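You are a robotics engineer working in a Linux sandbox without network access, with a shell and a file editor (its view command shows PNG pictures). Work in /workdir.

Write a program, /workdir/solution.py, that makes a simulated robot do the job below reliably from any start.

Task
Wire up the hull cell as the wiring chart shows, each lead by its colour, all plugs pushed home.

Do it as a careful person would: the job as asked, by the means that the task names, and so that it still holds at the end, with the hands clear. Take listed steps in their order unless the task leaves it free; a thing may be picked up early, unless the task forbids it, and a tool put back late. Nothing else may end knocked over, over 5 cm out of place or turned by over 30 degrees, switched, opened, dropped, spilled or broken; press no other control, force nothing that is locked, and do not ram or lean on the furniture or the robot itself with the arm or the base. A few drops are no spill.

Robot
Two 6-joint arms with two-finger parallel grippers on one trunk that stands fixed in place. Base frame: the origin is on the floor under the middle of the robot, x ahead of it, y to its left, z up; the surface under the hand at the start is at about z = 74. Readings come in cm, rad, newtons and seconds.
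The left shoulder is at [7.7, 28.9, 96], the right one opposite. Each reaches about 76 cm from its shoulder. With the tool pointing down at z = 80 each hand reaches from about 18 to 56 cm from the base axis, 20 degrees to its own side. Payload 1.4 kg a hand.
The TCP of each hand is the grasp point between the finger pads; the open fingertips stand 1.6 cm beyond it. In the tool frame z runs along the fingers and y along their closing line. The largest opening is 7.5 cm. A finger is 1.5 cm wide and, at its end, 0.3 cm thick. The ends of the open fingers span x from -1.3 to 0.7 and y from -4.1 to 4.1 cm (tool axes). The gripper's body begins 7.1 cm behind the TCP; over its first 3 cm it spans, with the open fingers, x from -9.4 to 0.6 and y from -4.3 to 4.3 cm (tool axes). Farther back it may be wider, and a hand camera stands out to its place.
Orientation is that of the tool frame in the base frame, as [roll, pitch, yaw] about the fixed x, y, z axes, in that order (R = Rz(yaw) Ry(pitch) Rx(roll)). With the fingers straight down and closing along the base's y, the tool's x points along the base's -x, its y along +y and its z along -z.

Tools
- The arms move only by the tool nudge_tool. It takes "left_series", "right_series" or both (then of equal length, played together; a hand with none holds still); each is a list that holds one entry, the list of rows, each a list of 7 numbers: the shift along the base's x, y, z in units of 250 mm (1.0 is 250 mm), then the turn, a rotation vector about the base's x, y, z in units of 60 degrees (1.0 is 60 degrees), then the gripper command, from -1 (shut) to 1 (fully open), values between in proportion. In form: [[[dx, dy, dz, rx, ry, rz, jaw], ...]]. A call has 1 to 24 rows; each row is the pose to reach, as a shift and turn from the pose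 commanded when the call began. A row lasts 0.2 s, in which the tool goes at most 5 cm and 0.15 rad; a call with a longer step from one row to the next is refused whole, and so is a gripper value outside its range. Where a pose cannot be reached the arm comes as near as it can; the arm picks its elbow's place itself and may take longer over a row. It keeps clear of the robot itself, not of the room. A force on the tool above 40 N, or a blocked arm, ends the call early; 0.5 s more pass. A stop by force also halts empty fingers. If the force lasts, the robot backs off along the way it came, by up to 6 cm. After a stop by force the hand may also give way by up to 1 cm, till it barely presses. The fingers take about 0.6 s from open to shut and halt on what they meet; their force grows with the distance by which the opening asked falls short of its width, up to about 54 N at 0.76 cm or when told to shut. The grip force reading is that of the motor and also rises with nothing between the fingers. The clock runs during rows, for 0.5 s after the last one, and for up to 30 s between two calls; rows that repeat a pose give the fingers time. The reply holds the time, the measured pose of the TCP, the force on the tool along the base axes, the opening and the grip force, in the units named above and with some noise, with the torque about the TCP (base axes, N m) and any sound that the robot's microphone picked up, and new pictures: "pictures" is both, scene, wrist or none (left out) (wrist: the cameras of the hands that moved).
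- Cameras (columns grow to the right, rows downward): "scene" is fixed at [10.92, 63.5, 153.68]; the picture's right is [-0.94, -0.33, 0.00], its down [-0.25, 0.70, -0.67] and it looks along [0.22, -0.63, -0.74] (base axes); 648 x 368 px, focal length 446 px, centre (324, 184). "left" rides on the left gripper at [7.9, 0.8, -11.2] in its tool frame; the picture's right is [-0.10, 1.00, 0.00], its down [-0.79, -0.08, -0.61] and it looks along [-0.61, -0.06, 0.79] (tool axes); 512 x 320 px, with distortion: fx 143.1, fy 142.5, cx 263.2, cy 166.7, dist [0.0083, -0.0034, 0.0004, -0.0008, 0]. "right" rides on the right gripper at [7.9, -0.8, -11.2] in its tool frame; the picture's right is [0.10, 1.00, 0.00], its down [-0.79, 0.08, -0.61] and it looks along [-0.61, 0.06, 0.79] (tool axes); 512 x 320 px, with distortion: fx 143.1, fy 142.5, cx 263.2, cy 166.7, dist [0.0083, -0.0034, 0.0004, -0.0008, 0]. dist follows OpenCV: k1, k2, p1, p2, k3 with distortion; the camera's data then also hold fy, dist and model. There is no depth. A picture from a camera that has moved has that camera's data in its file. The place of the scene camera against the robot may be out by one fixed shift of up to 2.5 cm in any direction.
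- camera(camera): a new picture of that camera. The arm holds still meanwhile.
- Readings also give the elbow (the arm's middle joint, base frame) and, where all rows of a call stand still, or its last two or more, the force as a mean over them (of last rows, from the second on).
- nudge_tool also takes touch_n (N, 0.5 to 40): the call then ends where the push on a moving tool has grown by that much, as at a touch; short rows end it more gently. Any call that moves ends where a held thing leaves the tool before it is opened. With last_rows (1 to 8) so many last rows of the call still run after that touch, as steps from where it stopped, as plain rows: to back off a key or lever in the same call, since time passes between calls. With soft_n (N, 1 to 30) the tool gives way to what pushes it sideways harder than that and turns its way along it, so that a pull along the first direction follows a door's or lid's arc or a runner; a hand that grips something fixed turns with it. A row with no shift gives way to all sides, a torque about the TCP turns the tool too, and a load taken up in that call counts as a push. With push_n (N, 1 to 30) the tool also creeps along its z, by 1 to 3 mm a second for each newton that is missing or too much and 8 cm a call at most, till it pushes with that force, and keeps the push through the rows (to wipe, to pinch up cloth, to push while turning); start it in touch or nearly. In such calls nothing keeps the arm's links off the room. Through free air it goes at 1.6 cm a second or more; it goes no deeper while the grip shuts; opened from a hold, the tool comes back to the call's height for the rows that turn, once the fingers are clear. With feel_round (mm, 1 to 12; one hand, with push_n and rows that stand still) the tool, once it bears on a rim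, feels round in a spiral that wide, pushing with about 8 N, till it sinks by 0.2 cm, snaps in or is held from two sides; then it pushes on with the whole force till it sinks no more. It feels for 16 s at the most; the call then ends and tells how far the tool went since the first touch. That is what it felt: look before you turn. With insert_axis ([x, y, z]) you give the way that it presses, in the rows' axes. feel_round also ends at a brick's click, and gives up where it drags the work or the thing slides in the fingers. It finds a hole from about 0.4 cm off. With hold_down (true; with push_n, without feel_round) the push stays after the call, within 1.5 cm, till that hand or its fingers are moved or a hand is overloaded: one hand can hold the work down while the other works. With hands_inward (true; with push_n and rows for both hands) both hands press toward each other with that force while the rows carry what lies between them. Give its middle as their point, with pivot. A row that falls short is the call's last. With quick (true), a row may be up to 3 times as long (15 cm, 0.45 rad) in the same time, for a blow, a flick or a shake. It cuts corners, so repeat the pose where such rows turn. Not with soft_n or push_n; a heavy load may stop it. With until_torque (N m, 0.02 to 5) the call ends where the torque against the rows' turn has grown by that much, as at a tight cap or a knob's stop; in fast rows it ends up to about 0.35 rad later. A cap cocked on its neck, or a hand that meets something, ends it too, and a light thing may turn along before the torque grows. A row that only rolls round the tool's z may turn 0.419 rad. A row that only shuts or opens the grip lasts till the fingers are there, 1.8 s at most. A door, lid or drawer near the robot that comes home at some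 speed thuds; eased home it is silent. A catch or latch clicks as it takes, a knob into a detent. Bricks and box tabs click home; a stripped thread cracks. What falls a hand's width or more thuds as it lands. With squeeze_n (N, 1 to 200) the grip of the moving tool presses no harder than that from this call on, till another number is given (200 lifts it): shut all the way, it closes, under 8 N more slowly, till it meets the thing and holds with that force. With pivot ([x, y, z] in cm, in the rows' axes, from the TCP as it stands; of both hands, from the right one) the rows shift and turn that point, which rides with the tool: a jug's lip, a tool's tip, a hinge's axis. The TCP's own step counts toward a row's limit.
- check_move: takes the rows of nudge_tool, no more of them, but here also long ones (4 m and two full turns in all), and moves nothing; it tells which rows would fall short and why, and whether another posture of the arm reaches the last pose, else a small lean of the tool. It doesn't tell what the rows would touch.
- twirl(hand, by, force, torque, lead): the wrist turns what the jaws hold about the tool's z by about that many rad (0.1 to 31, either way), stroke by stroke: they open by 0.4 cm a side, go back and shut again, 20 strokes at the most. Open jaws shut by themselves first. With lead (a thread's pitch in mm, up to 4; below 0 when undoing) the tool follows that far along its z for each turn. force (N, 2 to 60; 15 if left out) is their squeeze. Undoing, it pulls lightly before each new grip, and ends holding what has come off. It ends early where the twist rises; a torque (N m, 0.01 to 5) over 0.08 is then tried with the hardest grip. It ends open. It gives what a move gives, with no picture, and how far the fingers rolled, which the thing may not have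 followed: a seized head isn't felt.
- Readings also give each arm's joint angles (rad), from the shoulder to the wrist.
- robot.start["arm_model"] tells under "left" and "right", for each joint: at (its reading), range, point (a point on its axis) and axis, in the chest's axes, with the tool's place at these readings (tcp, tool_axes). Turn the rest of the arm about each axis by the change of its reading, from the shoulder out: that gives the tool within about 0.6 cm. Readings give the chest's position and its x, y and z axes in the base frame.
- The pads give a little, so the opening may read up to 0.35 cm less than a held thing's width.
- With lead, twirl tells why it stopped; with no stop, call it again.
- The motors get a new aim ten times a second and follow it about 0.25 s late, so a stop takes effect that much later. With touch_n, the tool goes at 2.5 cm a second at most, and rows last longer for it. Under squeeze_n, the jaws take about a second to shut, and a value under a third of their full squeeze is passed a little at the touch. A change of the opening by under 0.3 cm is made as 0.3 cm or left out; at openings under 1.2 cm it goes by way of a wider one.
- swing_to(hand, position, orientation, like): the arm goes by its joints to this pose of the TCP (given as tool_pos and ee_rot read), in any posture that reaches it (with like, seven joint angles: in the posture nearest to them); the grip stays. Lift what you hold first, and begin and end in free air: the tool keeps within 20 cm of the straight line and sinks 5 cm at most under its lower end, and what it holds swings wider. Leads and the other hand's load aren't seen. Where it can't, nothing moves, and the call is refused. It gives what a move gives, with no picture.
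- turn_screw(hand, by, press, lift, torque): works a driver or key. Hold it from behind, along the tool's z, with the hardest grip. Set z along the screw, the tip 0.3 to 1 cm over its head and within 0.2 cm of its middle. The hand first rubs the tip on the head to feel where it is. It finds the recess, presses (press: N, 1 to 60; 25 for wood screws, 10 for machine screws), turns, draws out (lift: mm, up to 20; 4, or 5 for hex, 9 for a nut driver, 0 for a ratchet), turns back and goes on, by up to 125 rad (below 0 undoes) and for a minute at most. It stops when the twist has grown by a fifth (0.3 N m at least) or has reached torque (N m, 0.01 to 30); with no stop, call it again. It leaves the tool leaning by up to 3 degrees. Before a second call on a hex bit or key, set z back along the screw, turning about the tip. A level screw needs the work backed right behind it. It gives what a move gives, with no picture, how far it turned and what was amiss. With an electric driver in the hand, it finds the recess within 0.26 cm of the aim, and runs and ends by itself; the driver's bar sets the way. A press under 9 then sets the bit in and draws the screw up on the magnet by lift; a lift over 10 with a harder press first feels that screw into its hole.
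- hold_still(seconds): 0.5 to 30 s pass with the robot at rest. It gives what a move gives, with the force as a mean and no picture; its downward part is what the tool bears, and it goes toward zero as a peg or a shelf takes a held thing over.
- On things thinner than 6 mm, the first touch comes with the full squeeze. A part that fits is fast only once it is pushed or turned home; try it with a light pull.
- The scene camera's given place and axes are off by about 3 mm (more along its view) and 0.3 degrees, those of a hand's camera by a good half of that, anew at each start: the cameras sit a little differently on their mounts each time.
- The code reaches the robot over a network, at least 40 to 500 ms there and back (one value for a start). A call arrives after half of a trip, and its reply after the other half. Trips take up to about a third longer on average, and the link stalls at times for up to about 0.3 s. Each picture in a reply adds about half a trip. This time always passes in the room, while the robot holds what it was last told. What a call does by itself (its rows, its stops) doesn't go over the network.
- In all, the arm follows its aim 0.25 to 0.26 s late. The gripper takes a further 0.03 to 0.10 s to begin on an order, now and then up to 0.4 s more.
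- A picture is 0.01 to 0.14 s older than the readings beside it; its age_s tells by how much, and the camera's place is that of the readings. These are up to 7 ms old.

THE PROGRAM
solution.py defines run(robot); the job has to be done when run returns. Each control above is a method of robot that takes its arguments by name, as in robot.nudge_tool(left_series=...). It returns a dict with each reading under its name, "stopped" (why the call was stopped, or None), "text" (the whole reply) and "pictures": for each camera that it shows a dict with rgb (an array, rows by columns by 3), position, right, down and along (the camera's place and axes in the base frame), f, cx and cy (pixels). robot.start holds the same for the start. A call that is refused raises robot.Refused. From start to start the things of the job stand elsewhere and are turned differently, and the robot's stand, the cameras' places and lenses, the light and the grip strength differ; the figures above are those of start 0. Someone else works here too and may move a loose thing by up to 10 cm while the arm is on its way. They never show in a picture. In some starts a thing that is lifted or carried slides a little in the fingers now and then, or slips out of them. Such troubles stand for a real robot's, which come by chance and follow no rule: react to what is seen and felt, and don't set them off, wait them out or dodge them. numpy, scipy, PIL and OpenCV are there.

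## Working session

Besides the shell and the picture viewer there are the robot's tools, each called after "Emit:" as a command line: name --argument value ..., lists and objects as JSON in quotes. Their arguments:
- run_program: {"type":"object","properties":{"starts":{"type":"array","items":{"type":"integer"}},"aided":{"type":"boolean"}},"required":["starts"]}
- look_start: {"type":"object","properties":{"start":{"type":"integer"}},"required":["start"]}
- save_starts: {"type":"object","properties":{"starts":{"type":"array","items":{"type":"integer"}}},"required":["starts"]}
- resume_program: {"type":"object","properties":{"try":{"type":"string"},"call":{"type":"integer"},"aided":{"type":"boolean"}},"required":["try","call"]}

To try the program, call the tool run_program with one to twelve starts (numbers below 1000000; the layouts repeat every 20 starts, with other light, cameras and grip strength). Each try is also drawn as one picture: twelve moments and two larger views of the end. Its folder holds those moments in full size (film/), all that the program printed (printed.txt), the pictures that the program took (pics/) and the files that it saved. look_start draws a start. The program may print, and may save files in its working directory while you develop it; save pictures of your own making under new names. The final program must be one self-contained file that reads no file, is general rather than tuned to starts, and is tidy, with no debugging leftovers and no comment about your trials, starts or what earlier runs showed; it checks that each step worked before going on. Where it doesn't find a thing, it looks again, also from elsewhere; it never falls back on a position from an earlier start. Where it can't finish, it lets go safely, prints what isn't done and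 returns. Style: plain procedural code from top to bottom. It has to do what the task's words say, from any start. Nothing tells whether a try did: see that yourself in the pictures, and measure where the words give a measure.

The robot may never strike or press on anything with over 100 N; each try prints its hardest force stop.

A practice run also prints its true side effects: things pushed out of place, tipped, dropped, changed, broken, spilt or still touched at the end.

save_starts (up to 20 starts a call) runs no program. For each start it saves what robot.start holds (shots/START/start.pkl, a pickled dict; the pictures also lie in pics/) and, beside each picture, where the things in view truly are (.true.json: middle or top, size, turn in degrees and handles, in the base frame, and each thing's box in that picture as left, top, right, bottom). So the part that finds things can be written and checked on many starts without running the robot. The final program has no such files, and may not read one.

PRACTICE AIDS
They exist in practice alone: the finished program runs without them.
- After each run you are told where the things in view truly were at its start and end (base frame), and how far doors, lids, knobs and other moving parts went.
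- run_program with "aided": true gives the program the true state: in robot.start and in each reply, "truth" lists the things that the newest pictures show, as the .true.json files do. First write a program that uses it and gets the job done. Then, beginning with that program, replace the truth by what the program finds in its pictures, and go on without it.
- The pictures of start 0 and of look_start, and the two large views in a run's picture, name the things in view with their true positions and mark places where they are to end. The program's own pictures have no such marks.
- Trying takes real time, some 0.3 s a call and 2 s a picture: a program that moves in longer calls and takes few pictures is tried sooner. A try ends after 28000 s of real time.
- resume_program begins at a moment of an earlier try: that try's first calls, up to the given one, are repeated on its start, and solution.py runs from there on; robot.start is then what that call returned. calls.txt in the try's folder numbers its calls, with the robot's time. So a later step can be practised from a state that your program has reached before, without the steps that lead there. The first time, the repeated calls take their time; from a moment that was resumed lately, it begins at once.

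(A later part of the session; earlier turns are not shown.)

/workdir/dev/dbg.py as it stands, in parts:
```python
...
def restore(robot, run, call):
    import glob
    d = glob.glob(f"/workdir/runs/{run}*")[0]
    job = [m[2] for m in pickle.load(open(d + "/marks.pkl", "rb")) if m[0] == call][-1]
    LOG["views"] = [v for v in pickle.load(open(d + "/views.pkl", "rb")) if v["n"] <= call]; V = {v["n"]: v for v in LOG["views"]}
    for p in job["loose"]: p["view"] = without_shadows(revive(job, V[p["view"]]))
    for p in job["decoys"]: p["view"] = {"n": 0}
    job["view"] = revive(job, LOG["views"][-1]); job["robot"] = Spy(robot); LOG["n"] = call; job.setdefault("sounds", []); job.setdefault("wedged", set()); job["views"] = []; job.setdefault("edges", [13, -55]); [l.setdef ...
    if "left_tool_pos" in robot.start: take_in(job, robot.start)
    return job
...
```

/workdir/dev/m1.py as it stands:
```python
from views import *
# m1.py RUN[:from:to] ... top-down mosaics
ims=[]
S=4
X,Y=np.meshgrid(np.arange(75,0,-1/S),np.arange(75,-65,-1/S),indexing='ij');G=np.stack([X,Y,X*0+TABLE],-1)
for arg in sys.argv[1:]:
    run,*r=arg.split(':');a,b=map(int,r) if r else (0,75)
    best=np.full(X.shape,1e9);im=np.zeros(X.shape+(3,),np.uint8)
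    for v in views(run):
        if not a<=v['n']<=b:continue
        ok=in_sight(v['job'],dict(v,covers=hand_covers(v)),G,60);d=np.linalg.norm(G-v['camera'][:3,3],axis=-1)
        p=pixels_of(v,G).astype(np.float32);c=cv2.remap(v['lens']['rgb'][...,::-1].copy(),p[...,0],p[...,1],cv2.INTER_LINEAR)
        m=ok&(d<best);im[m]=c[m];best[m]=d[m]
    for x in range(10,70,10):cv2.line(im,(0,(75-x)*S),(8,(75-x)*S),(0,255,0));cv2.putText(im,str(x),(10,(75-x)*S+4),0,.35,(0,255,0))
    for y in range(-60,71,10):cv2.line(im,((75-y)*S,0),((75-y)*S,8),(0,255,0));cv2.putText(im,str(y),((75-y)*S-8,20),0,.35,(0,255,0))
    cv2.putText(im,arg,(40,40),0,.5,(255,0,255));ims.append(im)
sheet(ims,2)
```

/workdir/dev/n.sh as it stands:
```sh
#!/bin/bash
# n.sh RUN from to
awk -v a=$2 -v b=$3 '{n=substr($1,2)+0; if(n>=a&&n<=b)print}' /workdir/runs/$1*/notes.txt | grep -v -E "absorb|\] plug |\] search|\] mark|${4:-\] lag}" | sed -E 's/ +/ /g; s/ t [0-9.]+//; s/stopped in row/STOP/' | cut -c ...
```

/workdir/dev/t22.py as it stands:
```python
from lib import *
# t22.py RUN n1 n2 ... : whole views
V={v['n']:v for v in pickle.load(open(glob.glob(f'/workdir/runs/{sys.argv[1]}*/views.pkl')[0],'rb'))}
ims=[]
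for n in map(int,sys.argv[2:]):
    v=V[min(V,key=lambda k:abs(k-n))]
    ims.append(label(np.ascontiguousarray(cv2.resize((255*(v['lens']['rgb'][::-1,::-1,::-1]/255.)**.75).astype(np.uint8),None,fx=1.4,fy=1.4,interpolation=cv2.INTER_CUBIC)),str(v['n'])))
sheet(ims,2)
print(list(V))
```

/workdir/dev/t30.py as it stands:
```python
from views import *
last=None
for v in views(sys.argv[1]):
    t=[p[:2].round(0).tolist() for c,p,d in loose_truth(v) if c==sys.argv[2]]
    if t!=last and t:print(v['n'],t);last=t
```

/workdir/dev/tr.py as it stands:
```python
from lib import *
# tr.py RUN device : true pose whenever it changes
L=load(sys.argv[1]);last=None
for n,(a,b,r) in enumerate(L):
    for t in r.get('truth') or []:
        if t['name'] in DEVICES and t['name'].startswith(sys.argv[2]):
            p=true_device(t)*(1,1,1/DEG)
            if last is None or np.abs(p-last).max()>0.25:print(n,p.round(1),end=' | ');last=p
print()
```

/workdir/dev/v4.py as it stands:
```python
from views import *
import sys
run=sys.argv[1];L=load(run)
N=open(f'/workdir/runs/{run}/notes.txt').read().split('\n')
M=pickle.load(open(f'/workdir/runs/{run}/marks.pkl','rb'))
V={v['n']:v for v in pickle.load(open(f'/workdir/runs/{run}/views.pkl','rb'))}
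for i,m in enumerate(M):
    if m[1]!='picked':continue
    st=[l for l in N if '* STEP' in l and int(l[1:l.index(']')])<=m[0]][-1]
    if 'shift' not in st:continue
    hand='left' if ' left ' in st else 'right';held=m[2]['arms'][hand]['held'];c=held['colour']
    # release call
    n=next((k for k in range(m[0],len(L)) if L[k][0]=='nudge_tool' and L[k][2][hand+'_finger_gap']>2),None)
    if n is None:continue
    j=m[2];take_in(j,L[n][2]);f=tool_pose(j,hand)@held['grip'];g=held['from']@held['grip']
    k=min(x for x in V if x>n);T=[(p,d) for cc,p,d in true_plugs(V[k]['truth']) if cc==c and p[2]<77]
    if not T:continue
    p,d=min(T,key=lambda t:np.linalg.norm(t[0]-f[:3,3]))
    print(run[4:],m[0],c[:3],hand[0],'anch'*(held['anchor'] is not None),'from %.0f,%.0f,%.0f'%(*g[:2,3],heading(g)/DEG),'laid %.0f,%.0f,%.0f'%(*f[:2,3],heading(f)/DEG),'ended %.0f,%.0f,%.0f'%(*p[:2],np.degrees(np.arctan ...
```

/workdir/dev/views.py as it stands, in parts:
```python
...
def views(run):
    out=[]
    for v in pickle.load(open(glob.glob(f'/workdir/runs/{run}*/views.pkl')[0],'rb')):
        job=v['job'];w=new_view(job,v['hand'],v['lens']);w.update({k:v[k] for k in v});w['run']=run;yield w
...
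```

```bash
cd /workdir/dev; ./n.sh 035_start1 229 244 "\] lag|settle" 140; python t22.py 035_start1 229 240 244 259 294 385 >/dev/null; ls -la ../runs/035_start1/notes.txt; grep -c . ../runs/035_start1/notes.txt
```

```text
[229] * STEP red [ 30.86 -22.29] -114 right shift skew/tilt/lean [0, 0, 0] back clutter 0.00 cost 2.50 share 0.95 r 21
[230] r 4 [30.48, -24.0, 80.34] F [-0.2, 1.6, 3.0] gap 3.04 0.10 
[231] r 3 [30.32, -23.51, 77.63] F [1.8, -1.5, 3.0] gap 3.04 0.00 
[232] close (np.float64(0.9438202247191011), array([-0.01, -0.03, 0.01]), array([ 30.84, -22.27, 74.68]))
[233] r 16 [30.26, -23.72, 77.37] F [0.3, -0.2, 0.7] gap 3.04 0.00 
[234] r 20 [30.72, -23.45, 75.72] F [-1.1, -0.6, 5.8] gap 3.04 0.00 
[235] r 3 [30.48, -23.42, 75.7] F [-0.8, -0.7, 5.1] gap 1.29 52.30 
[235] * gripped [-0.36 -0.11 -0.3 ] 1.29 52.30
[236] r 4 [30.45, -23.58, 81.02] F [-0.2, -0.8, -2.9] gap 1.29 51.90 
[237] r 12 [29.11, -16.66, 80.3] F [0.9, 0.2, 2.1] gap 1.29 52.20 
[238] r 3 [28.86, -16.58, 77.12] F [0.1, -0.8, 2.5] gap 1.29 52.20 
[239] r 20 [28.91, -16.67, 75.73] F [-1.6, -1.5, 2.2] gap 1.29 51.50 
[240] r 3 [28.97, -16.69, 75.72] F [-2.8, -1.2, 1.4] gap 3.18 0.20 
[241] r 6 [28.94, -16.92, 84.53] F [-0.1, 0.1, -3.0] gap 3.18 0.10 
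[242] * STEP red [ 26.8 -17.87] -142 right shift skew/tilt/lean [0, 0, 0] back clutter 0.01 cost 4.53 share 0.95 r 22
[243] r 12 [28.02, -18.02, 83.44] F [-0.8, 0.4, 1.7] gap 2.90 0.20 
[244] * STEP red [ 27.19 -17.83] -141 right shift skew/tilt/lean [0, 0, 0] back clutter 0.00 cost 3.50 share 0.90 r 21
[229] r 7 [29.92, -28.86, 80.41] F [-1.0, -1.4, 2.7] gap 3.02 0.10 
[230] r 3 [29.96, -28.82, 77.57] F [1.3, -0.4, 2.7] gap 3.02 0.10 
[231] close (np.float64(0.8333333333333334), array([0.02, 0.04, 0.16]), array([ 30.61, -30.82, 74.87]))
[232] r 15 [29.75, -29.02, 77.62] F [0.5, 1.2, -2.9] gap 3.02 0.10 
[233] r 19 [30.23, -28.98, 75.87] F [-2.9, 2.6, 7.0] gap 3.02 0.50 
[234] r 3 [30.36, -28.94, 75.89] F [-1.7, 3.1, 5.7] gap 1.30 60.10 
[234] * gripped [-0.21 -0.04 -0.13] 1.30 60.10
[235] r 5 [30.14, -29.08, 82.75] F [0.6, -1.0, -3.7] gap 1.30 59.90 
[236] r 12 [44.36, -14.54, 82.22] F [-3.8, -3.9, 1.1] gap 1.30 60.30 
[237] r 3 [44.83, -14.71, 78.82] F [-1.5, -0.3, 2.5] gap 1.30 60.10 
[238] r 2 [44.67, -15.01, 78.91] F [-0.2, -0.7, -2.7] gap 1.30 60.20 
[239] * moved ammeter 0.70 [-0.05 0.03 -0. ]
[239] * held [0.86 0.71 0.49 0.41 0.15] [-0.01 -0.01 -0.04] [-0.74 1.28 -0.23]
[239] * sighted 0 -0.50 2 [0.57 0.62 3.62]
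[240] r 7 [48.25, -8.67, 86.41] F [-4.4, -6.1, 0.1] gap 1.30 59.70 
[241] r 2 [48.52, -8.24, 86.71] F [2.4, 1.8, -1.2] gap 1.30 60.20 
[242] * held [0.83 0.47 0.47 0.36 0.14] [-0. -0.01 0. ] [-0.29 -0.18 -0.01]
[242] * sighted 7 7 2 [0.54 0.61 1.1 ]
[243] r 9 [41.25, -20.77, 86.55] F [3.4, 3.6, -0.7] gap 1.30 59.40 
[244] r 2 [40.93, -20.68, 86.43] F [-3.3, -3.2, 0.8] gap 1.30 60.10 
[229] r 3 [25.28, 24.68, 76.81] F [-0.6, 1.2, 0.1] gap 1.28 58.30 
[229] * gripped [-0.2 -0.23 -0.36] 1.28 58.30
[230] r 5 [25.29, 24.13, 82.6] F [-1.0, 0.2, -2.8] gap 1.28 57.90 
[231] r 22 [39.11, 4.82, 81.76] F [-3.1, -5.0, 0.4] gap 1.28 58.30 
[232] r 3 [39.34, 5.25, 78.56] F [-2.3, -3.8, 2.4] gap 1.28 57.90 
[233] r 2 [39.32, 5.42, 78.56] F [0.7, -0.7, 0.9] gap 1.28 57.70 
[234] * moved hull cell 0.70 [0.2 0.07 0.01]
[234] * held [0.86 0.68 0.55 0.34 0.3 ] [-0.04 0.03 -0.19] [-0.08 0.8 -0.58]
[234] * sighted 0 -0.50 3 [0.55 0.6 2.18]
[235] r 7 [39.05, 11.88, 86.02] F [-3.5, -8.2, -1.2] gap 1.28 58.00 
[236] r 2 [39.13, 11.94, 86.04] F [-2.0, -5.1, -0.5] gap 1.28 58.50 
[237] * held [0.78 0.54 0.36 0.26 0.19] [-0.03 -0. 0. ] [-0.4 0.36 -0.46]
[237] * sighted 7 7 3 [0.52 0.6 1.05]
[238] r 9 [39.65, -2.03, 86.14] F [1.9, 5.4, -0.3] gap 1.28 58.10 
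[239] r 2 [39.59, -2.01, 86.15] F [1.0, 1.8, -2.2] gap 1.28 57.70 
[240] * held [0.71 0.53 0.46 0.18 0.28] [-0.03 -0.01 -0.01] [-0.15 0.27 -0.2 ]
[240] * sighted -7 7 3 [0.51 0.6 0.8 ]
[241] r 6 [39.43, 4.99, 82.07] F [-2.5, -5.5, 0.6] gap 1.28 58.40 
[242] r 3 [39.63, 5.41, 78.85] F [0.6, 0.1, 2.4] gap 1.28 58.30 
[243] r 3 [43.64, 4.99, 77.17] F [-3.7, -4.3, 0.5] gap 1.28 58.40 
[244] r 15 [43.24, 5.09, 76.86] F [-0.2, -0.3, -0.9] gap 1.28 58.20 
[230] * STEP yellow [23.87 27. ] 67 right ANODE skew/tilt/lean [25, 46, 0] clutter 1 cost 6.00 share 0.58 r 17
[231] r 6 [23.19, 25.6, 80.41] F [3.3, 7.1, -2.5] gap 3.96 0.00 
[232] r 3 [23.26, 25.74, 78.29] F [0.6, -1.8, 1.8] gap 3.96 0.10 
[233] close (np.float64(0.5517241379310345), array([ 0.04, -0.27, 0. ]), array([24.14, 26.94, 74.74]))
[234] r 15 [23.72, 25.69, 77.81] F [-1.2, -1.5, -0.5] gap 3.96 0.10 
[235] r 19 [23.83, 25.98, 76.44] F [-1.1, -2.7, 1.4] gap 3.96 0.10 
[236] r 3 [23.78, 26.0, 76.43] F [-1.5, -3.8, 1.0] gap 1.32 51.60 
[236] * gripped [ 0.01 -0.17 -0.39] 1.32 51.60
[237] r 5 [23.57, 25.59, 82.87] F [-0.1, -0.3, -2.5] gap 1.32 52.10 
[238] r 24 [31.85, 10.61, 83.86] F [0.1, -1.2, -0.8] gap 1.32 51.90 
[239] r 24 [35.08, -4.2, 82.65] F [-0.6, 1.1, 3.3] gap 1.32 51.80 
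[240] r 3 [34.77, -3.9, 79.01] F [0.6, -0.4, 2.5] gap 1.32 51.60 
[241] r 2 [34.64, -4.16, 78.91] F [-2.2, -3.0, 1.1] gap 1.32 52.30 
[242] * held [0.59 0.7 0.35 0.45 0.18] [-0.06 0.01 0.37] [-0.87 9.24 -0.59]
[242] * sighted 0 -0.50 2 [0.51 0.58 0.56]
[243] r 3 [34.79, -4.19, 78.53] F [0.9, 0.6, 2.6] gap 1.32 52.00 
[244] r 4 [38.63, -4.46, 76.87] F [-3.6, -2.1, 1.8] gap 1.32 51.90 
[229] r 14 [43.93, 0.64, 79.16] F [-2.1, -1.8, 0.4] gap 1.30 52.20 
[230] r 10 [44.11, 0.43, 78.88] F [-8.7, 1.2, 0.7] gap 1.30 52.40 
[230] rub [0. 0.] [-0.02 -0.12] [-0.73 -0.11 -0.23] [-0.58 -0.34 -0.57]
[231] r 14 [43.93, 0.69, 79.13] F [-0.7, 0.7, -0.9] gap 1.30 52.40 
[232] r 10 [44.13, 0.41, 79.04] F [-8.4, 0.9, 2.7] gap 1.30 52.50 
[232] rub [0.05 0.05] [0.07 0.04] [-0.57 -0.31 -0.32] [-0.58 -0.33 -0.45]
[233] r 14 [43.94, 0.72, 79.31] F [-1.7, -2.0, -1.5] gap 1.30 52.00 
[234] r 10 [44.12, 0.5, 79.26] F [-8.0, 2.3, 2.1] gap 1.30 52.40 
[234] rub [0.05 0.05] [0.29 0.26] [-0.56 -0.29 -0.14] [-0.58 -0.24 -0.23]
[235] r 14 [44.05, 0.96, 79.35] F [-0.7, -1.3, -0.8] gap 1.30 51.80 
[236] r 10 [44.96, 0.79, 79.27] F [-6.4, 1.0, -0.5] gap 1.30 52.50 
[236] rub [0.05 0.05] [0.49 0.38] [-0.44 -0.05 -0.09] [ 0.29 -0.01 -0.14]
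[236] * entered 3 [-0.44 -0.05 -0.09] [ 0.29 -0.01 -0.14]
[237] r 8 [45.14, 0.66, 79.17] F [-14.9, -0.8, 9.3] gap 1.30 51.80 
[237] * push (0, 0) 17 1.20 
[238] r 8 [45.34, 0.59, 79.21] F [-18.9, -2.1, 7.1] gap 1.30 51.20 
[238] * push (0, 0) 21 1.40 
[239] r 8 [45.88, 0.57, 79.29] F [-17.5, -0.3, 7.7] gap 1.30 52.40 snap
[239] * push (0, 0) 24 1.93 SNAP
[239] * snap True
[240] r 8 [45.4, 1.04, 79.24] F [1.8, 1.8, 1.0] gap 1.30 52.00 
[240] * slid 1.63
[241] r 3 [45.41, 1.0, 79.24] F [1.5, 2.6, -0.4] gap 3.00 0.10 
[242] r 4 [42.36, 1.09, 84.19] F [2.6, 2.4, -1.5] gap 3.00 0.00 
[242] * search ['yellow'] True
[243] r 10 [33.87, -0.63, 84.97] F [-4.1, -3.7, -0.7] gap 7.47 0.00 
[244] * STEP yellow [ 29.45 -15.83] -51 left OUT skew/tilt/lean [-12, 46, 0] clutter 0.08 cost 0.62 share 0.89 r 26
-rw-r--r-- 1 agent agent 81536 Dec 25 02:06 ../runs/035_start1/notes.txt
1170
```

View /workdir/tmp/a.png

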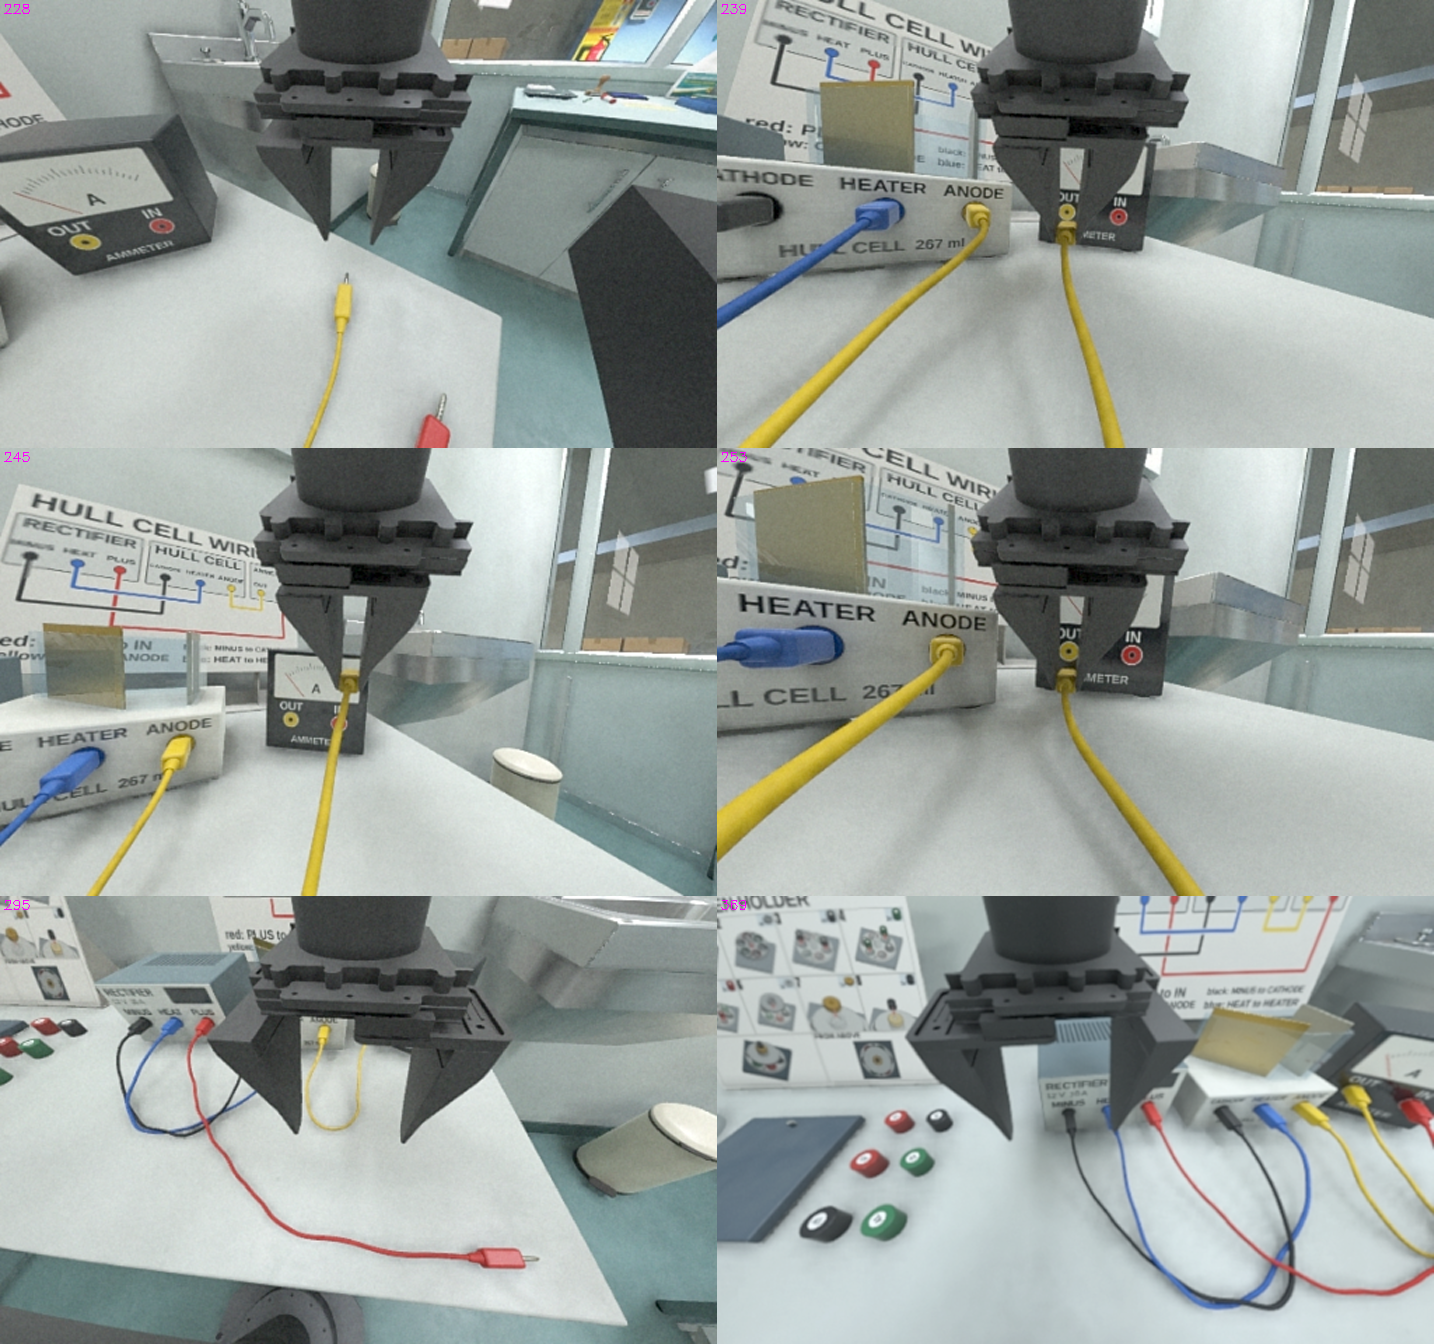

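```bash
cd /workdir/dev; sed -i 's#runs/{run}\*/#runs/{run}/#' lib.py views.py t22.py t30.py tr.py; sed -i 's#runs/\$1\*/#runs/$1/#' n.sh; sed -i 's#runs/{run}\*")#runs/{run}")#' dbg.py; grep -l 'run}\*' *.py | tr '\n' ' '; python v4.py 035_start1 | cut -c1-90; python m1.py 035_start1:222:232 035_start1:238:246 035_start1:255:260 035_start1:286:296;  ./n.sh 035_start1 436 489 | grep -E "STEP|search" | cut -c1-100
```

```text
ins.py t16.py start1 122 yel l  from 34,16,97 laid 29,21,97 ended 29,21,94
start1 236 red r anch from 31,-22,-114 laid 29,-15,-84 ended 26,-19,-141
start1 251 red r anch from 27,-18,-141 laid 29,-11,129 ended 27,-15,160
start1 283 red l anch from 28,-15,-175 laid 29,-21,-105 ended 28,-22,-132
start1 301 red r anch from 29,-21,-131 laid 29,-14,139 ended 27,-17,165
start1 316 red r anch from 27,-16,167 laid 29,-24,-103 ended 28,-25,-123
start1 331 red r anch from 29,-24,-122 laid 29,-18,-92 ended 26,-24,-126
start1 346 red r anch from 27,-23,-126 laid 29,-18,-66 ended 27,-24,-112
start1 361 red r anch from 27,-24,-119 laid 32,-24,-88 ended 31,-26,-107
start1 377 yel r  from 39,-16,-70 laid 29,-18,-71 ended 29,-19,-92
start1 450 yel r anch from 33,-24,-137 laid 29,-21,-77 ended 28,-23,-126
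start1 465 yel r anch from 29,-22,-126 laid 29,-18,-66 ended 28,-22,-114
start1 480 yel r anch from 28,-20,-114 laid 32,-24,-84 ended 31,-25,-88
[439] * search ['yellow'] True
[441] * STEP yellow [ 32.13 -23.69] -137 right shift skew/tilt/lean [0, 0, 0] back clutter 0.00 cost
[443] * STEP yellow [ 32.7 -23.57] -137 right shift skew/tilt/lean [0, 0, 0] back clutter 0.00 cost 
[456] * STEP yellow [ 28.46 -22.21] -127 right shift skew/tilt/lean [0, 0, 0] back clutter 0.03 cost
[458] * STEP yellow [ 28.76 -22.18] -126 right shift skew/tilt/lean [0, 0, 0] back clutter 0.00 cost
[471] * STEP yellow [ 28.13 -20.6 ] -114 right shift skew/tilt/lean [0, 0, 0] back clutter 0.08 cost
[473] * STEP yellow [ 28.39 -20.53] -114 right shift skew/tilt/lean [0, 0, 0] back clutter 0.09 cost
[486] * STEP yellow [ 32.1 -24.09] -87 right OUT skew/tilt/lean [12, 46, 0] clutter 0.04 cost 0.42 s
[489] * STEP yellow [ 32.23 -24.71] -86 right OUT skew/tilt/lean [12, 46, 0] clutter 0.00 cost 0.23 
```

View /workdir/tmp/a.png

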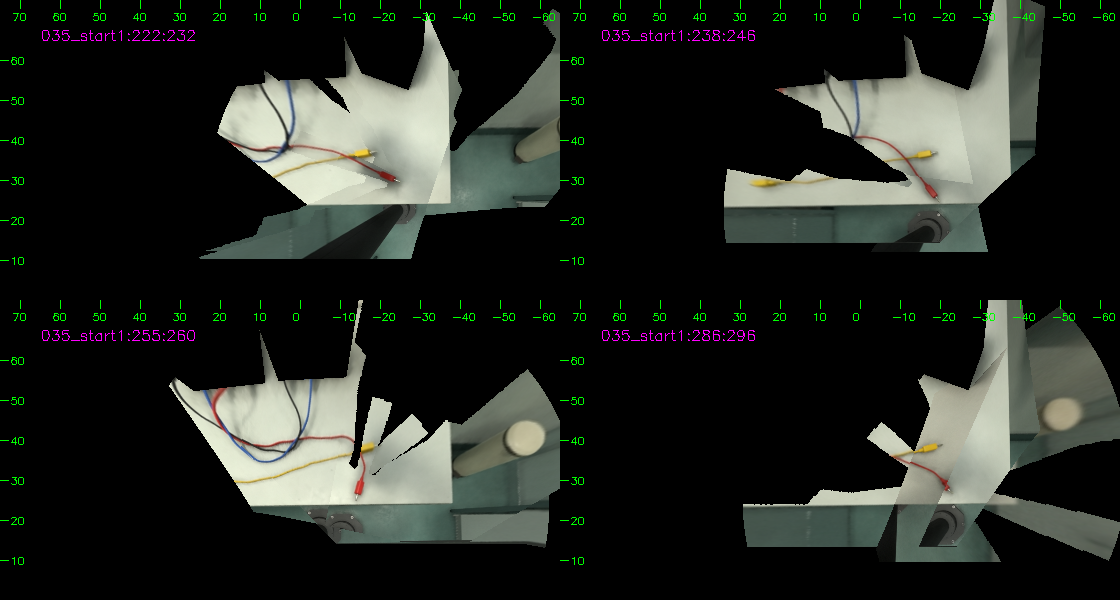

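```bash
cd /workdir && ./mk.sh full && wc -l parts/*.py solution.py && cat mk.sh && cat dev/full.py && cat parts/a_head.py parts/k_run.py
```

```text
   250 parts/a_head.py
    21 parts/b_shapes.py
   138 parts/c_vision.py
   200 parts/d_devices.py
   174 parts/e_plugs.py
   222 parts/f_motion.py
   112 parts/g_survey.py
   265 parts/h_plan.py
   119 parts/i_pick.py
   107 parts/i_tug.py
   171 parts/j_insert.py
   113 parts/k_run.py
  1956 solution.py
  3848 total
#!/bin/bash
cd /workdir; cat parts/[a-y]_*.py dev/dbg.py dev/$1.py > solution.py; python -m py_compile solution.py

def run(robot):
    job = new_job(Spy(robot))
    try:
        survey(job); say("devices", job["state"][18:]); take_stock(job)
        wire_up(job)
        for hand in HANDS: park(job, hand)
    except TimeUp: loud("time is up")
    except Exception: loud(traceback.format_exc()[-600:])
    finally: dump(); brief(job)
"""Wire up the Hull cell: put both plugs of each lead into the sockets that the chart names.

Lengths are in cm, angles in rad, poses are 4 x 4 matrices in the base frame. A plug's frame has its
origin in the middle of the body and x along the pin. A device's frame has its origin on the table
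under the middle of the front panel and x pointing into the device.
"""
import contextlib
import functools
import itertools

import cv2
import numpy as np
from scipy import ndimage
from scipy.linalg import block_diag
from scipy.optimize import least_squares
from scipy.spatial.transform import Rotation

DEG = np.pi / 180
HANDS = ("left", "right")
SIDE = {"left": 1, "right": -1}
OTHER = {"left": "right", "right": "left"}
TABLE = 74.0

# The wiring chart, left socket first. Each socket is ringed in the colour of its lead.
CHART = {"black": ("MINUS", "CATHODE"), "blue": ("HEAT", "HEATER"),
         "yellow": ("ANODE", "OUT"), "red": ("PLUS", "IN")}
LEAD_LENGTH = {"black": 42.0, "blue": 42.0, "yellow": 34.0, "red": 50.0}
# Depth, width and height of each device.
DEVICES = {"rectifier": (16.0, 18.0, 10.3), "hull cell": (12.0, 17.0, 14.2), "ammeter": (11.0, 12.5, 12.8)}
# Device, ring colour and distance to the left of the panel's middle.
SOCKETS = {"MINUS": ("rectifier", "black", 5.5), "HEAT": ("rectifier", "blue", 0.0),
           "PLUS": ("rectifier", "red", -5.5), "CATHODE": ("hull cell", "black", 5.5),
           "HEATER": ("hull cell", "blue", 0.0), "ANODE": ("hull cell", "yellow", -5.5),
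           "OUT": ("ammeter", "yellow", 3.0), "IN": ("ammeter", "red", -3.0)}
SOCKET_HEIGHT = 4.2
RING_RADIUS = 1.0
BODY = 1.6      # half the length of a plug's body
HALF = 0.7      # half its width
PIN = 1.4       # length of the pin
SLEEVE = 1.2    # length of the sleeve round the cord
CORD = 0.25     # radius of the cord
CLOSE = 24.0    # from nearer than this a plug is seen well
SLAB = (np.eye(4), (-20, -44, 79), (16.3, 44, 86))    # the robot's own deck, which overhangs the table

GROUND = np.stack(np.meshgrid(np.arange(18, 60, 2), np.arange(-44, 56, 2), TABLE + HALF), -1).reshape(-1, 3)

JOINTS = [0, 1, 3, 4, 5, 6]
FRICTION = np.array([0.006, 0.014, 0.006, 0.009, 0.012, 0.006])    # how far each joint trails its aim
STIFFNESS = np.array([80.0, 80.0, 80.0, 20.0, 15.0, 15.0])         # N m per rad
BACKLASH = np.array([0.18, 0.0, 0.0, 0.03, 0.06, 0.08]) * DEG      # how far each joint trails its reading
SLACK = np.array([0.1, 0.12, 0.15, 0.25, 0.3, 0.3]) * DEG          # what is left unexplained in a posture


# ---------------------------------------------------------------- geometry

def turn(vector):
    return cv2.Rodrigues(np.asarray(vector, float))[0]


def turn_vector(rotation):
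    return cv2.Rodrigues(np.ascontiguousarray(rotation))[0].ravel()


def pose(position=(0, 0, 0), rotation=np.eye(3)):
    matrix = np.eye(4)
    matrix[:3, :3], matrix[:3, 3] = rotation, position
    return matrix


def flat_pose(x, y, z, yaw):
    return pose((x, y, z), turn((0, 0, yaw)))


def inverse(frame):
    return pose(-frame[:3, 3] @ frame[:3, :3], frame[:3, :3].T)


def carry(frame, points):
    return np.asarray(points, float) @ frame[:3, :3].T + frame[:3, 3]


def shifted(frame, shift):
    return pose(frame[:3, 3] + shift, frame[:3, :3])


def difference(goal, frame):
    """Shift and rotation vector that take frame to goal."""
    return np.r_[goal[:3, 3] - frame[:3, 3], turn_vector(goal[:3, :3] @ frame[:3, :3].T)]


def distance_between(frame, other):
    return np.linalg.norm(frame[:3, 3] - other[:3, 3])


def between(frame, goal, share):
    step = difference(goal, frame) * share
    return pose(frame[:3, 3] + step[:3], turn(step[3:]) @ frame[:3, :3])


def heading(frame):
    return np.arctan2(frame[1, 0], frame[0, 0])


def wrapped(angle):
    return (angle + np.pi) % (2 * np.pi) - np.pi


def hand_pose(position, yaw=0.0, tilt=0.0, lean=0.0):
    """Fingers down, tilted forward, leant about the forward line, then turned by yaw."""
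    return pose(position, turn((0, 0, yaw)) @ turn((lean, 0, 0)) @ turn((0, -tilt, 0)) @ np.diag([-1.0, 1, -1]))


def doubt(*spreads):
    return np.diag(np.square(spreads))


def box_distance(points, box):
    """Signed distance of points from a box given as (frame, low corner, high corner)."""
    frame, low, high = box
    local = carry(inverse(frame), points)
    out = np.maximum(np.subtract(low, local), np.subtract(local, high))
    return np.linalg.norm(np.maximum(out, 0), axis=-1) + np.minimum(out.max(-1), 0)


def box_hides(eye, points, box):
    """Which points lie behind the box when seen from eye."""
    frame, low, high = box
    start = carry(inverse(frame), eye)
    ray = carry(inverse(frame), points) - start + 1e-9
    a, b = (low - start) / ray, (high - start) / ray
    enter, leave = np.minimum(a, b).max(-1), np.maximum(a, b).min(-1)
    return (enter < leave) & (enter < 1) & (leave > 0)


# ---------------------------------------------------------------- arm model

def forward(arm, joints):
    """Tool pose, and a point on and the direction of each joint's axis."""
    rotation, shift = np.eye(3), np.zeros(3)
    points, axes = np.empty((6, 3)), np.empty((6, 3))
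    for j in range(6):
        points[j], axes[j] = rotation @ arm["points"][j] + shift, rotation @ arm["axes"][j]
        step = turn(axes[j] * (joints[j] - arm["at"][j]))
        rotation, shift = step @ rotation, step @ (shift - points[j]) + points[j]
    return pose(shift, rotation) @ arm["tool"], points, axes


def jacobian(arm, joints):
    tool, points, axes = forward(arm, joints)
    return tool, np.vstack([np.cross(axes, tool[:3, 3] - points).T, axes.T])


def solve(arm, goal, joints):
    """Joint angles that put the tool at goal, starting the search from joints; or None."""
    weight = np.array([0.05, 0.05, 0.05, 1, 1, 1])
    for _ in range(25):
        tool, slope = jacobian(arm, joints)
        error, slope = difference(goal, tool) * weight, slope * weight[:, None]
        if np.abs(error).max() < 1e-4:
            return joints
        step = np.linalg.solve(slope.T @ slope + 3e-4 * np.eye(6), slope.T @ error)
        new = np.clip(joints + step * min(1, 0.7 / np.abs(step).max()), arm["low"] - 0.1, arm["high"] + 0.1)
        if np.abs(new - joints).max() < 0.05 * min(np.abs(error).max(), 0.1):
            return None
        joints = new
    return None


def read_pose(reply, hand):
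    return pose(reply[hand + "_tool_pos"], Rotation.from_euler("xyz", reply[hand + "_ee_rot"]).as_matrix())


def new_arm(start, hand):
    model = start["arm_model"][hand]
    chest = pose(start["chest position"], np.array(start["chest axes"]).T)
    axes = np.array(model["axis"])[JOINTS] @ chest[:3, :3].T
    low, high = np.array(model["range"])[JOINTS].T
    tool_axes = Rotation.from_matrix(np.array(model["tool_axes"]).T).as_matrix()
    picture = start["pictures"][hand]
    camera_axes = np.array([picture["right"], picture["down"], picture["along"]]).T
    camera = pose(picture["position"], Rotation.from_matrix(camera_axes).as_matrix())
    return {"at": np.array(model["at"])[JOINTS], "low": low, "high": high,
            "points": carry(chest, np.array(model["point"])[JOINTS]),
            "axes": axes / np.linalg.norm(axes, axis=1, keepdims=True),
            "tool": chest @ pose(model["tcp"], tool_axes),
            "mount": inverse(read_pose(start, hand)) @ camera,
            "joints": np.array(start[hand + "_joint angles"])[JOINTS],
            "aim": np.array(start[hand + "_joint angles"])[JOINTS], "lash": np.zeros(6), "slack": np.zeros(6),
            "droop": np.zeros(6), "opening": start[hand + "_finger_gap"], "held": None}


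def new_job(robot):
    """All that is known. The state holds each arm's joint offsets and shift, and each device's x, y and yaw."""
    spread = np.tile(np.r_[np.array([0.7, 1, 1, 3, 2, 4]) * DEG, 0.7, 0.7, 0.6], 2)
    job = {"robot": robot, "arms": {hand: new_arm(robot.start, hand) for hand in HANDS},
           "state": np.zeros(27), "covariance": np.diag(np.r_[spread, np.tile([30, 30, 1], 3)] ** 2),
           "found": set(), "plugged": set(), "wedged": set(), "loose": [], "decoys": [], "misses": [], "sounds": [],
           "stations": [], "views": [], "order": list(CHART), "edges": [13.0, -55.0],
           "leads": {colour: {"chance": np.exp(-(((GROUND[:, :2] - (38, 5)) / (18, 42)) ** 4).sum(1)),
                              "looks": 0, "shifts": 0, "tugs": 0} for colour in CHART}}
    take_in(job, robot.start)
    return job


def take_in(job, reply):
    """Store a reply; the joint angles are refined by the tool's pose, which is read more finely."""
    job["reply"] = reply
    job["sounds"] += [str(reply["heard"])] if reply.get("heard") else []
    for hand, arm in job["arms"].items():
        joints = np.array(reply[hand + "_joint angles"])[JOINTS]
        tool, slope = jacobian(arm, joints)
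        weight = np.array([0.3, 0.3, 0.3, 1, 1, 1])
        slope, error = slope * weight[:, None], difference(read_pose(reply, hand), tool) * weight
        joints = joints + np.linalg.solve(slope.T @ slope + 0.1 * np.eye(6), slope.T @ error)
        arm["lash"] = np.clip(arm["lash"] - (joints - arm["joints"]), -BACKLASH, BACKLASH)
        arm["joints"], arm["gap"] = joints, reply[hand + "_finger_gap"]


def arm_part(hand):
    return slice(9 * HANDS.index(hand), 9 * HANDS.index(hand) + 9)


def device_part(device):
    return slice(18 + 3 * list(DEVICES).index(device), 21 + 3 * list(DEVICES).index(device))


def true_pose(job, hand, joints, state):
    errors = state[arm_part(hand)]
    return shifted(forward(job["arms"][hand], joints + errors[:6])[0], errors[6:])


def tool_pose(job, hand):
    """Where the tool truly is."""
    arm = job["arms"][hand]
    return true_pose(job, hand, arm["joints"] + arm["lash"] + arm["slack"], job["state"])


def device_pose(state, device):
    x, y, yaw = state[device_part(device)]
    return flat_pose(x, y, TABLE, yaw)


def socket_pose(state, socket):
    device, _, offset = SOCKETS[socket]
    return device_pose(state, device) @ pose((0, offset, SOCKET_HEIGHT))


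def sockets_of(device):
    return [socket for socket in SOCKETS if SOCKETS[socket][0] == device]

# ---------------------------------------------------------------- the job

def free_hand(job, hand):
    """After a step that failed: lay down what the hand still holds, and lift the hand clear."""
    arm = job["arms"][hand]
    for last in (False, False, True):
        try:
            tool = tool_pose(job, hand)
            if arm["held"] and clearance(tool, hand_points(2 * HALF), device_boxes(job)) < 4:
                slide(job, hand, shifted(tool, (-5, 0, 1)))
            if arm["held"] and arm["gap"] > 0.9 and not last:
                rise(job, hand, 82)
                put_down(job, hand, arm["held"]["from"])
            elif arm["held"]:
                expect_plug(job, arm["held"]["colour"], tool[:3, 3])
                arm["held"] = None
                set_fingers(job, hand, 3.2)
            rise(job, hand)
            return
        except Trouble as trouble:
            print("While freeing the", hand, "hand:", trouble)


def take_step(job, step):
    hand, colour, socket = step["hand"], step["plug"]["colour"], None
    try:
        closer = go_to_plug(job, step)
        if closer is None:
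            return
        step = closer
        tell(step)
        place = None if step["socket"] else place_for(job, step)
        pick(job, step)
        mark(job, "picked")
        socket = step["socket"]
        if socket:
            plug_in(job, hand, socket)
            for plug in [plug for plug in job["loose"] if plug["colour"] == colour]:    # the cord has moved it
                forget(job, plug)
        else:
            job["leads"][colour]["shifts"] += 1
            put_down(job, hand, place)
    except Trouble as trouble:
        say("TROUBLE", trouble)
        job["misses"].append(dict(step, socket=socket))
        free_hand(job, hand)


def check_plugs(job):
    """Look at the plugs in their sockets, and strike out those that are not there."""
    unseen = set(job["plugged"])
    body = np.array(list(itertools.product((-1.3, -0.7, -0.1), (-0.3, 0.3), [0])))
    for (ahead, side), device in itertools.product(((-7, 0), (-9, 7), (-9, -7)), DEVICES):
        if unseen & set(sockets_of(device)):
            frame = device_pose(job["state"], device) @ pose((ahead, side, 14))
            view = look_from(job, hand_for(job, frame[1, 3]), hand_pose(frame[:3, 3], heading(frame), 5 * DEG))
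            if view:
                view = without_shadows(dict(view, covers=hand_covers(view)))
                for socket in sorted(unseen):
                    points = carry(seated_pose(job, socket), body)
                    tone = sample(view["tone"][SOCKETS[socket][1]], pixels_of(view, points)).mean()
                    note("check", socket, tone, in_sight(job, view, points, 32).all())
                    if tone > 0.6 and in_sight(job, view, points, 32).all():
                        unseen.remove(socket)
    job["plugged"] -= unseen
    say("checked", unseen)


def take_stock(job):
    """Find all plugs. The leads that lie nearest to the devices are to come first,
    so that cords are drawn over one another as little as may be."""
    find_edges(job)
    for _ in range(18):
        missing = [colour for colour in CHART if is_missing(job, colour)]
        if missing:
            search(job, missing)
    job["order"].sort(key=lambda colour: -np.mean([plug["pose"][0, 3] for plug in job["loose"] if plug["colour"] == colour] or [50]))
    ys = [plug["pose"][1, 3] for plug in job["loose"]] + [socket_pose(job["state"], socket)[1, 3] for socket in SOCKETS]
    xs = [plug["pose"][0, 3] for plug in job["loose"]]
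    job["edges"] = [min(job["edges"][0], *xs, 30), min(job["edges"][1], *ys)]
    job["span"] = min(ys), max(ys)    # where the table is known to be free
    for lead in job["leads"].values():
        lead["looks"] = 0
    say("stock", job["order"], len(job["stations"]), [(p["colour"], p["pose"][:2, 3].round().tolist()) for p in job["loose"]])


def wire_up(job):
    """Plug in lead after lead, searching for a plug wherever one is missing."""
    for _ in range(200):
        mark(job, "step")
        if not leads_in_order(job):
            check_plugs(job)
            if not leads_in_order(job):
                return
        colours = leads_in_order(job)
        missing = [colour for colour in colours if is_missing(job, colour) and job["leads"][colour]["looks"] < 20]
        urgent = colours[0] in missing and job["leads"][colours[0]]["looks"] < 8
        step = None if urgent else plan(job)
        lost = [colour for colour in missing if job["leads"][colour]["looks"] > 5 + 2 * job["leads"][colour]["tugs"]]
        if lost:
            tug(job, lost[0], None)
        elif step and step["hand"] is None:
            tug(job, step["plug"]["colour"], step["plug"])
        elif step:
            tell(step)
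            take_step(job, step)
        elif missing:
            say("search", missing, urgent)
            search(job, missing[:1] if urgent else missing)
        else:
            return
```

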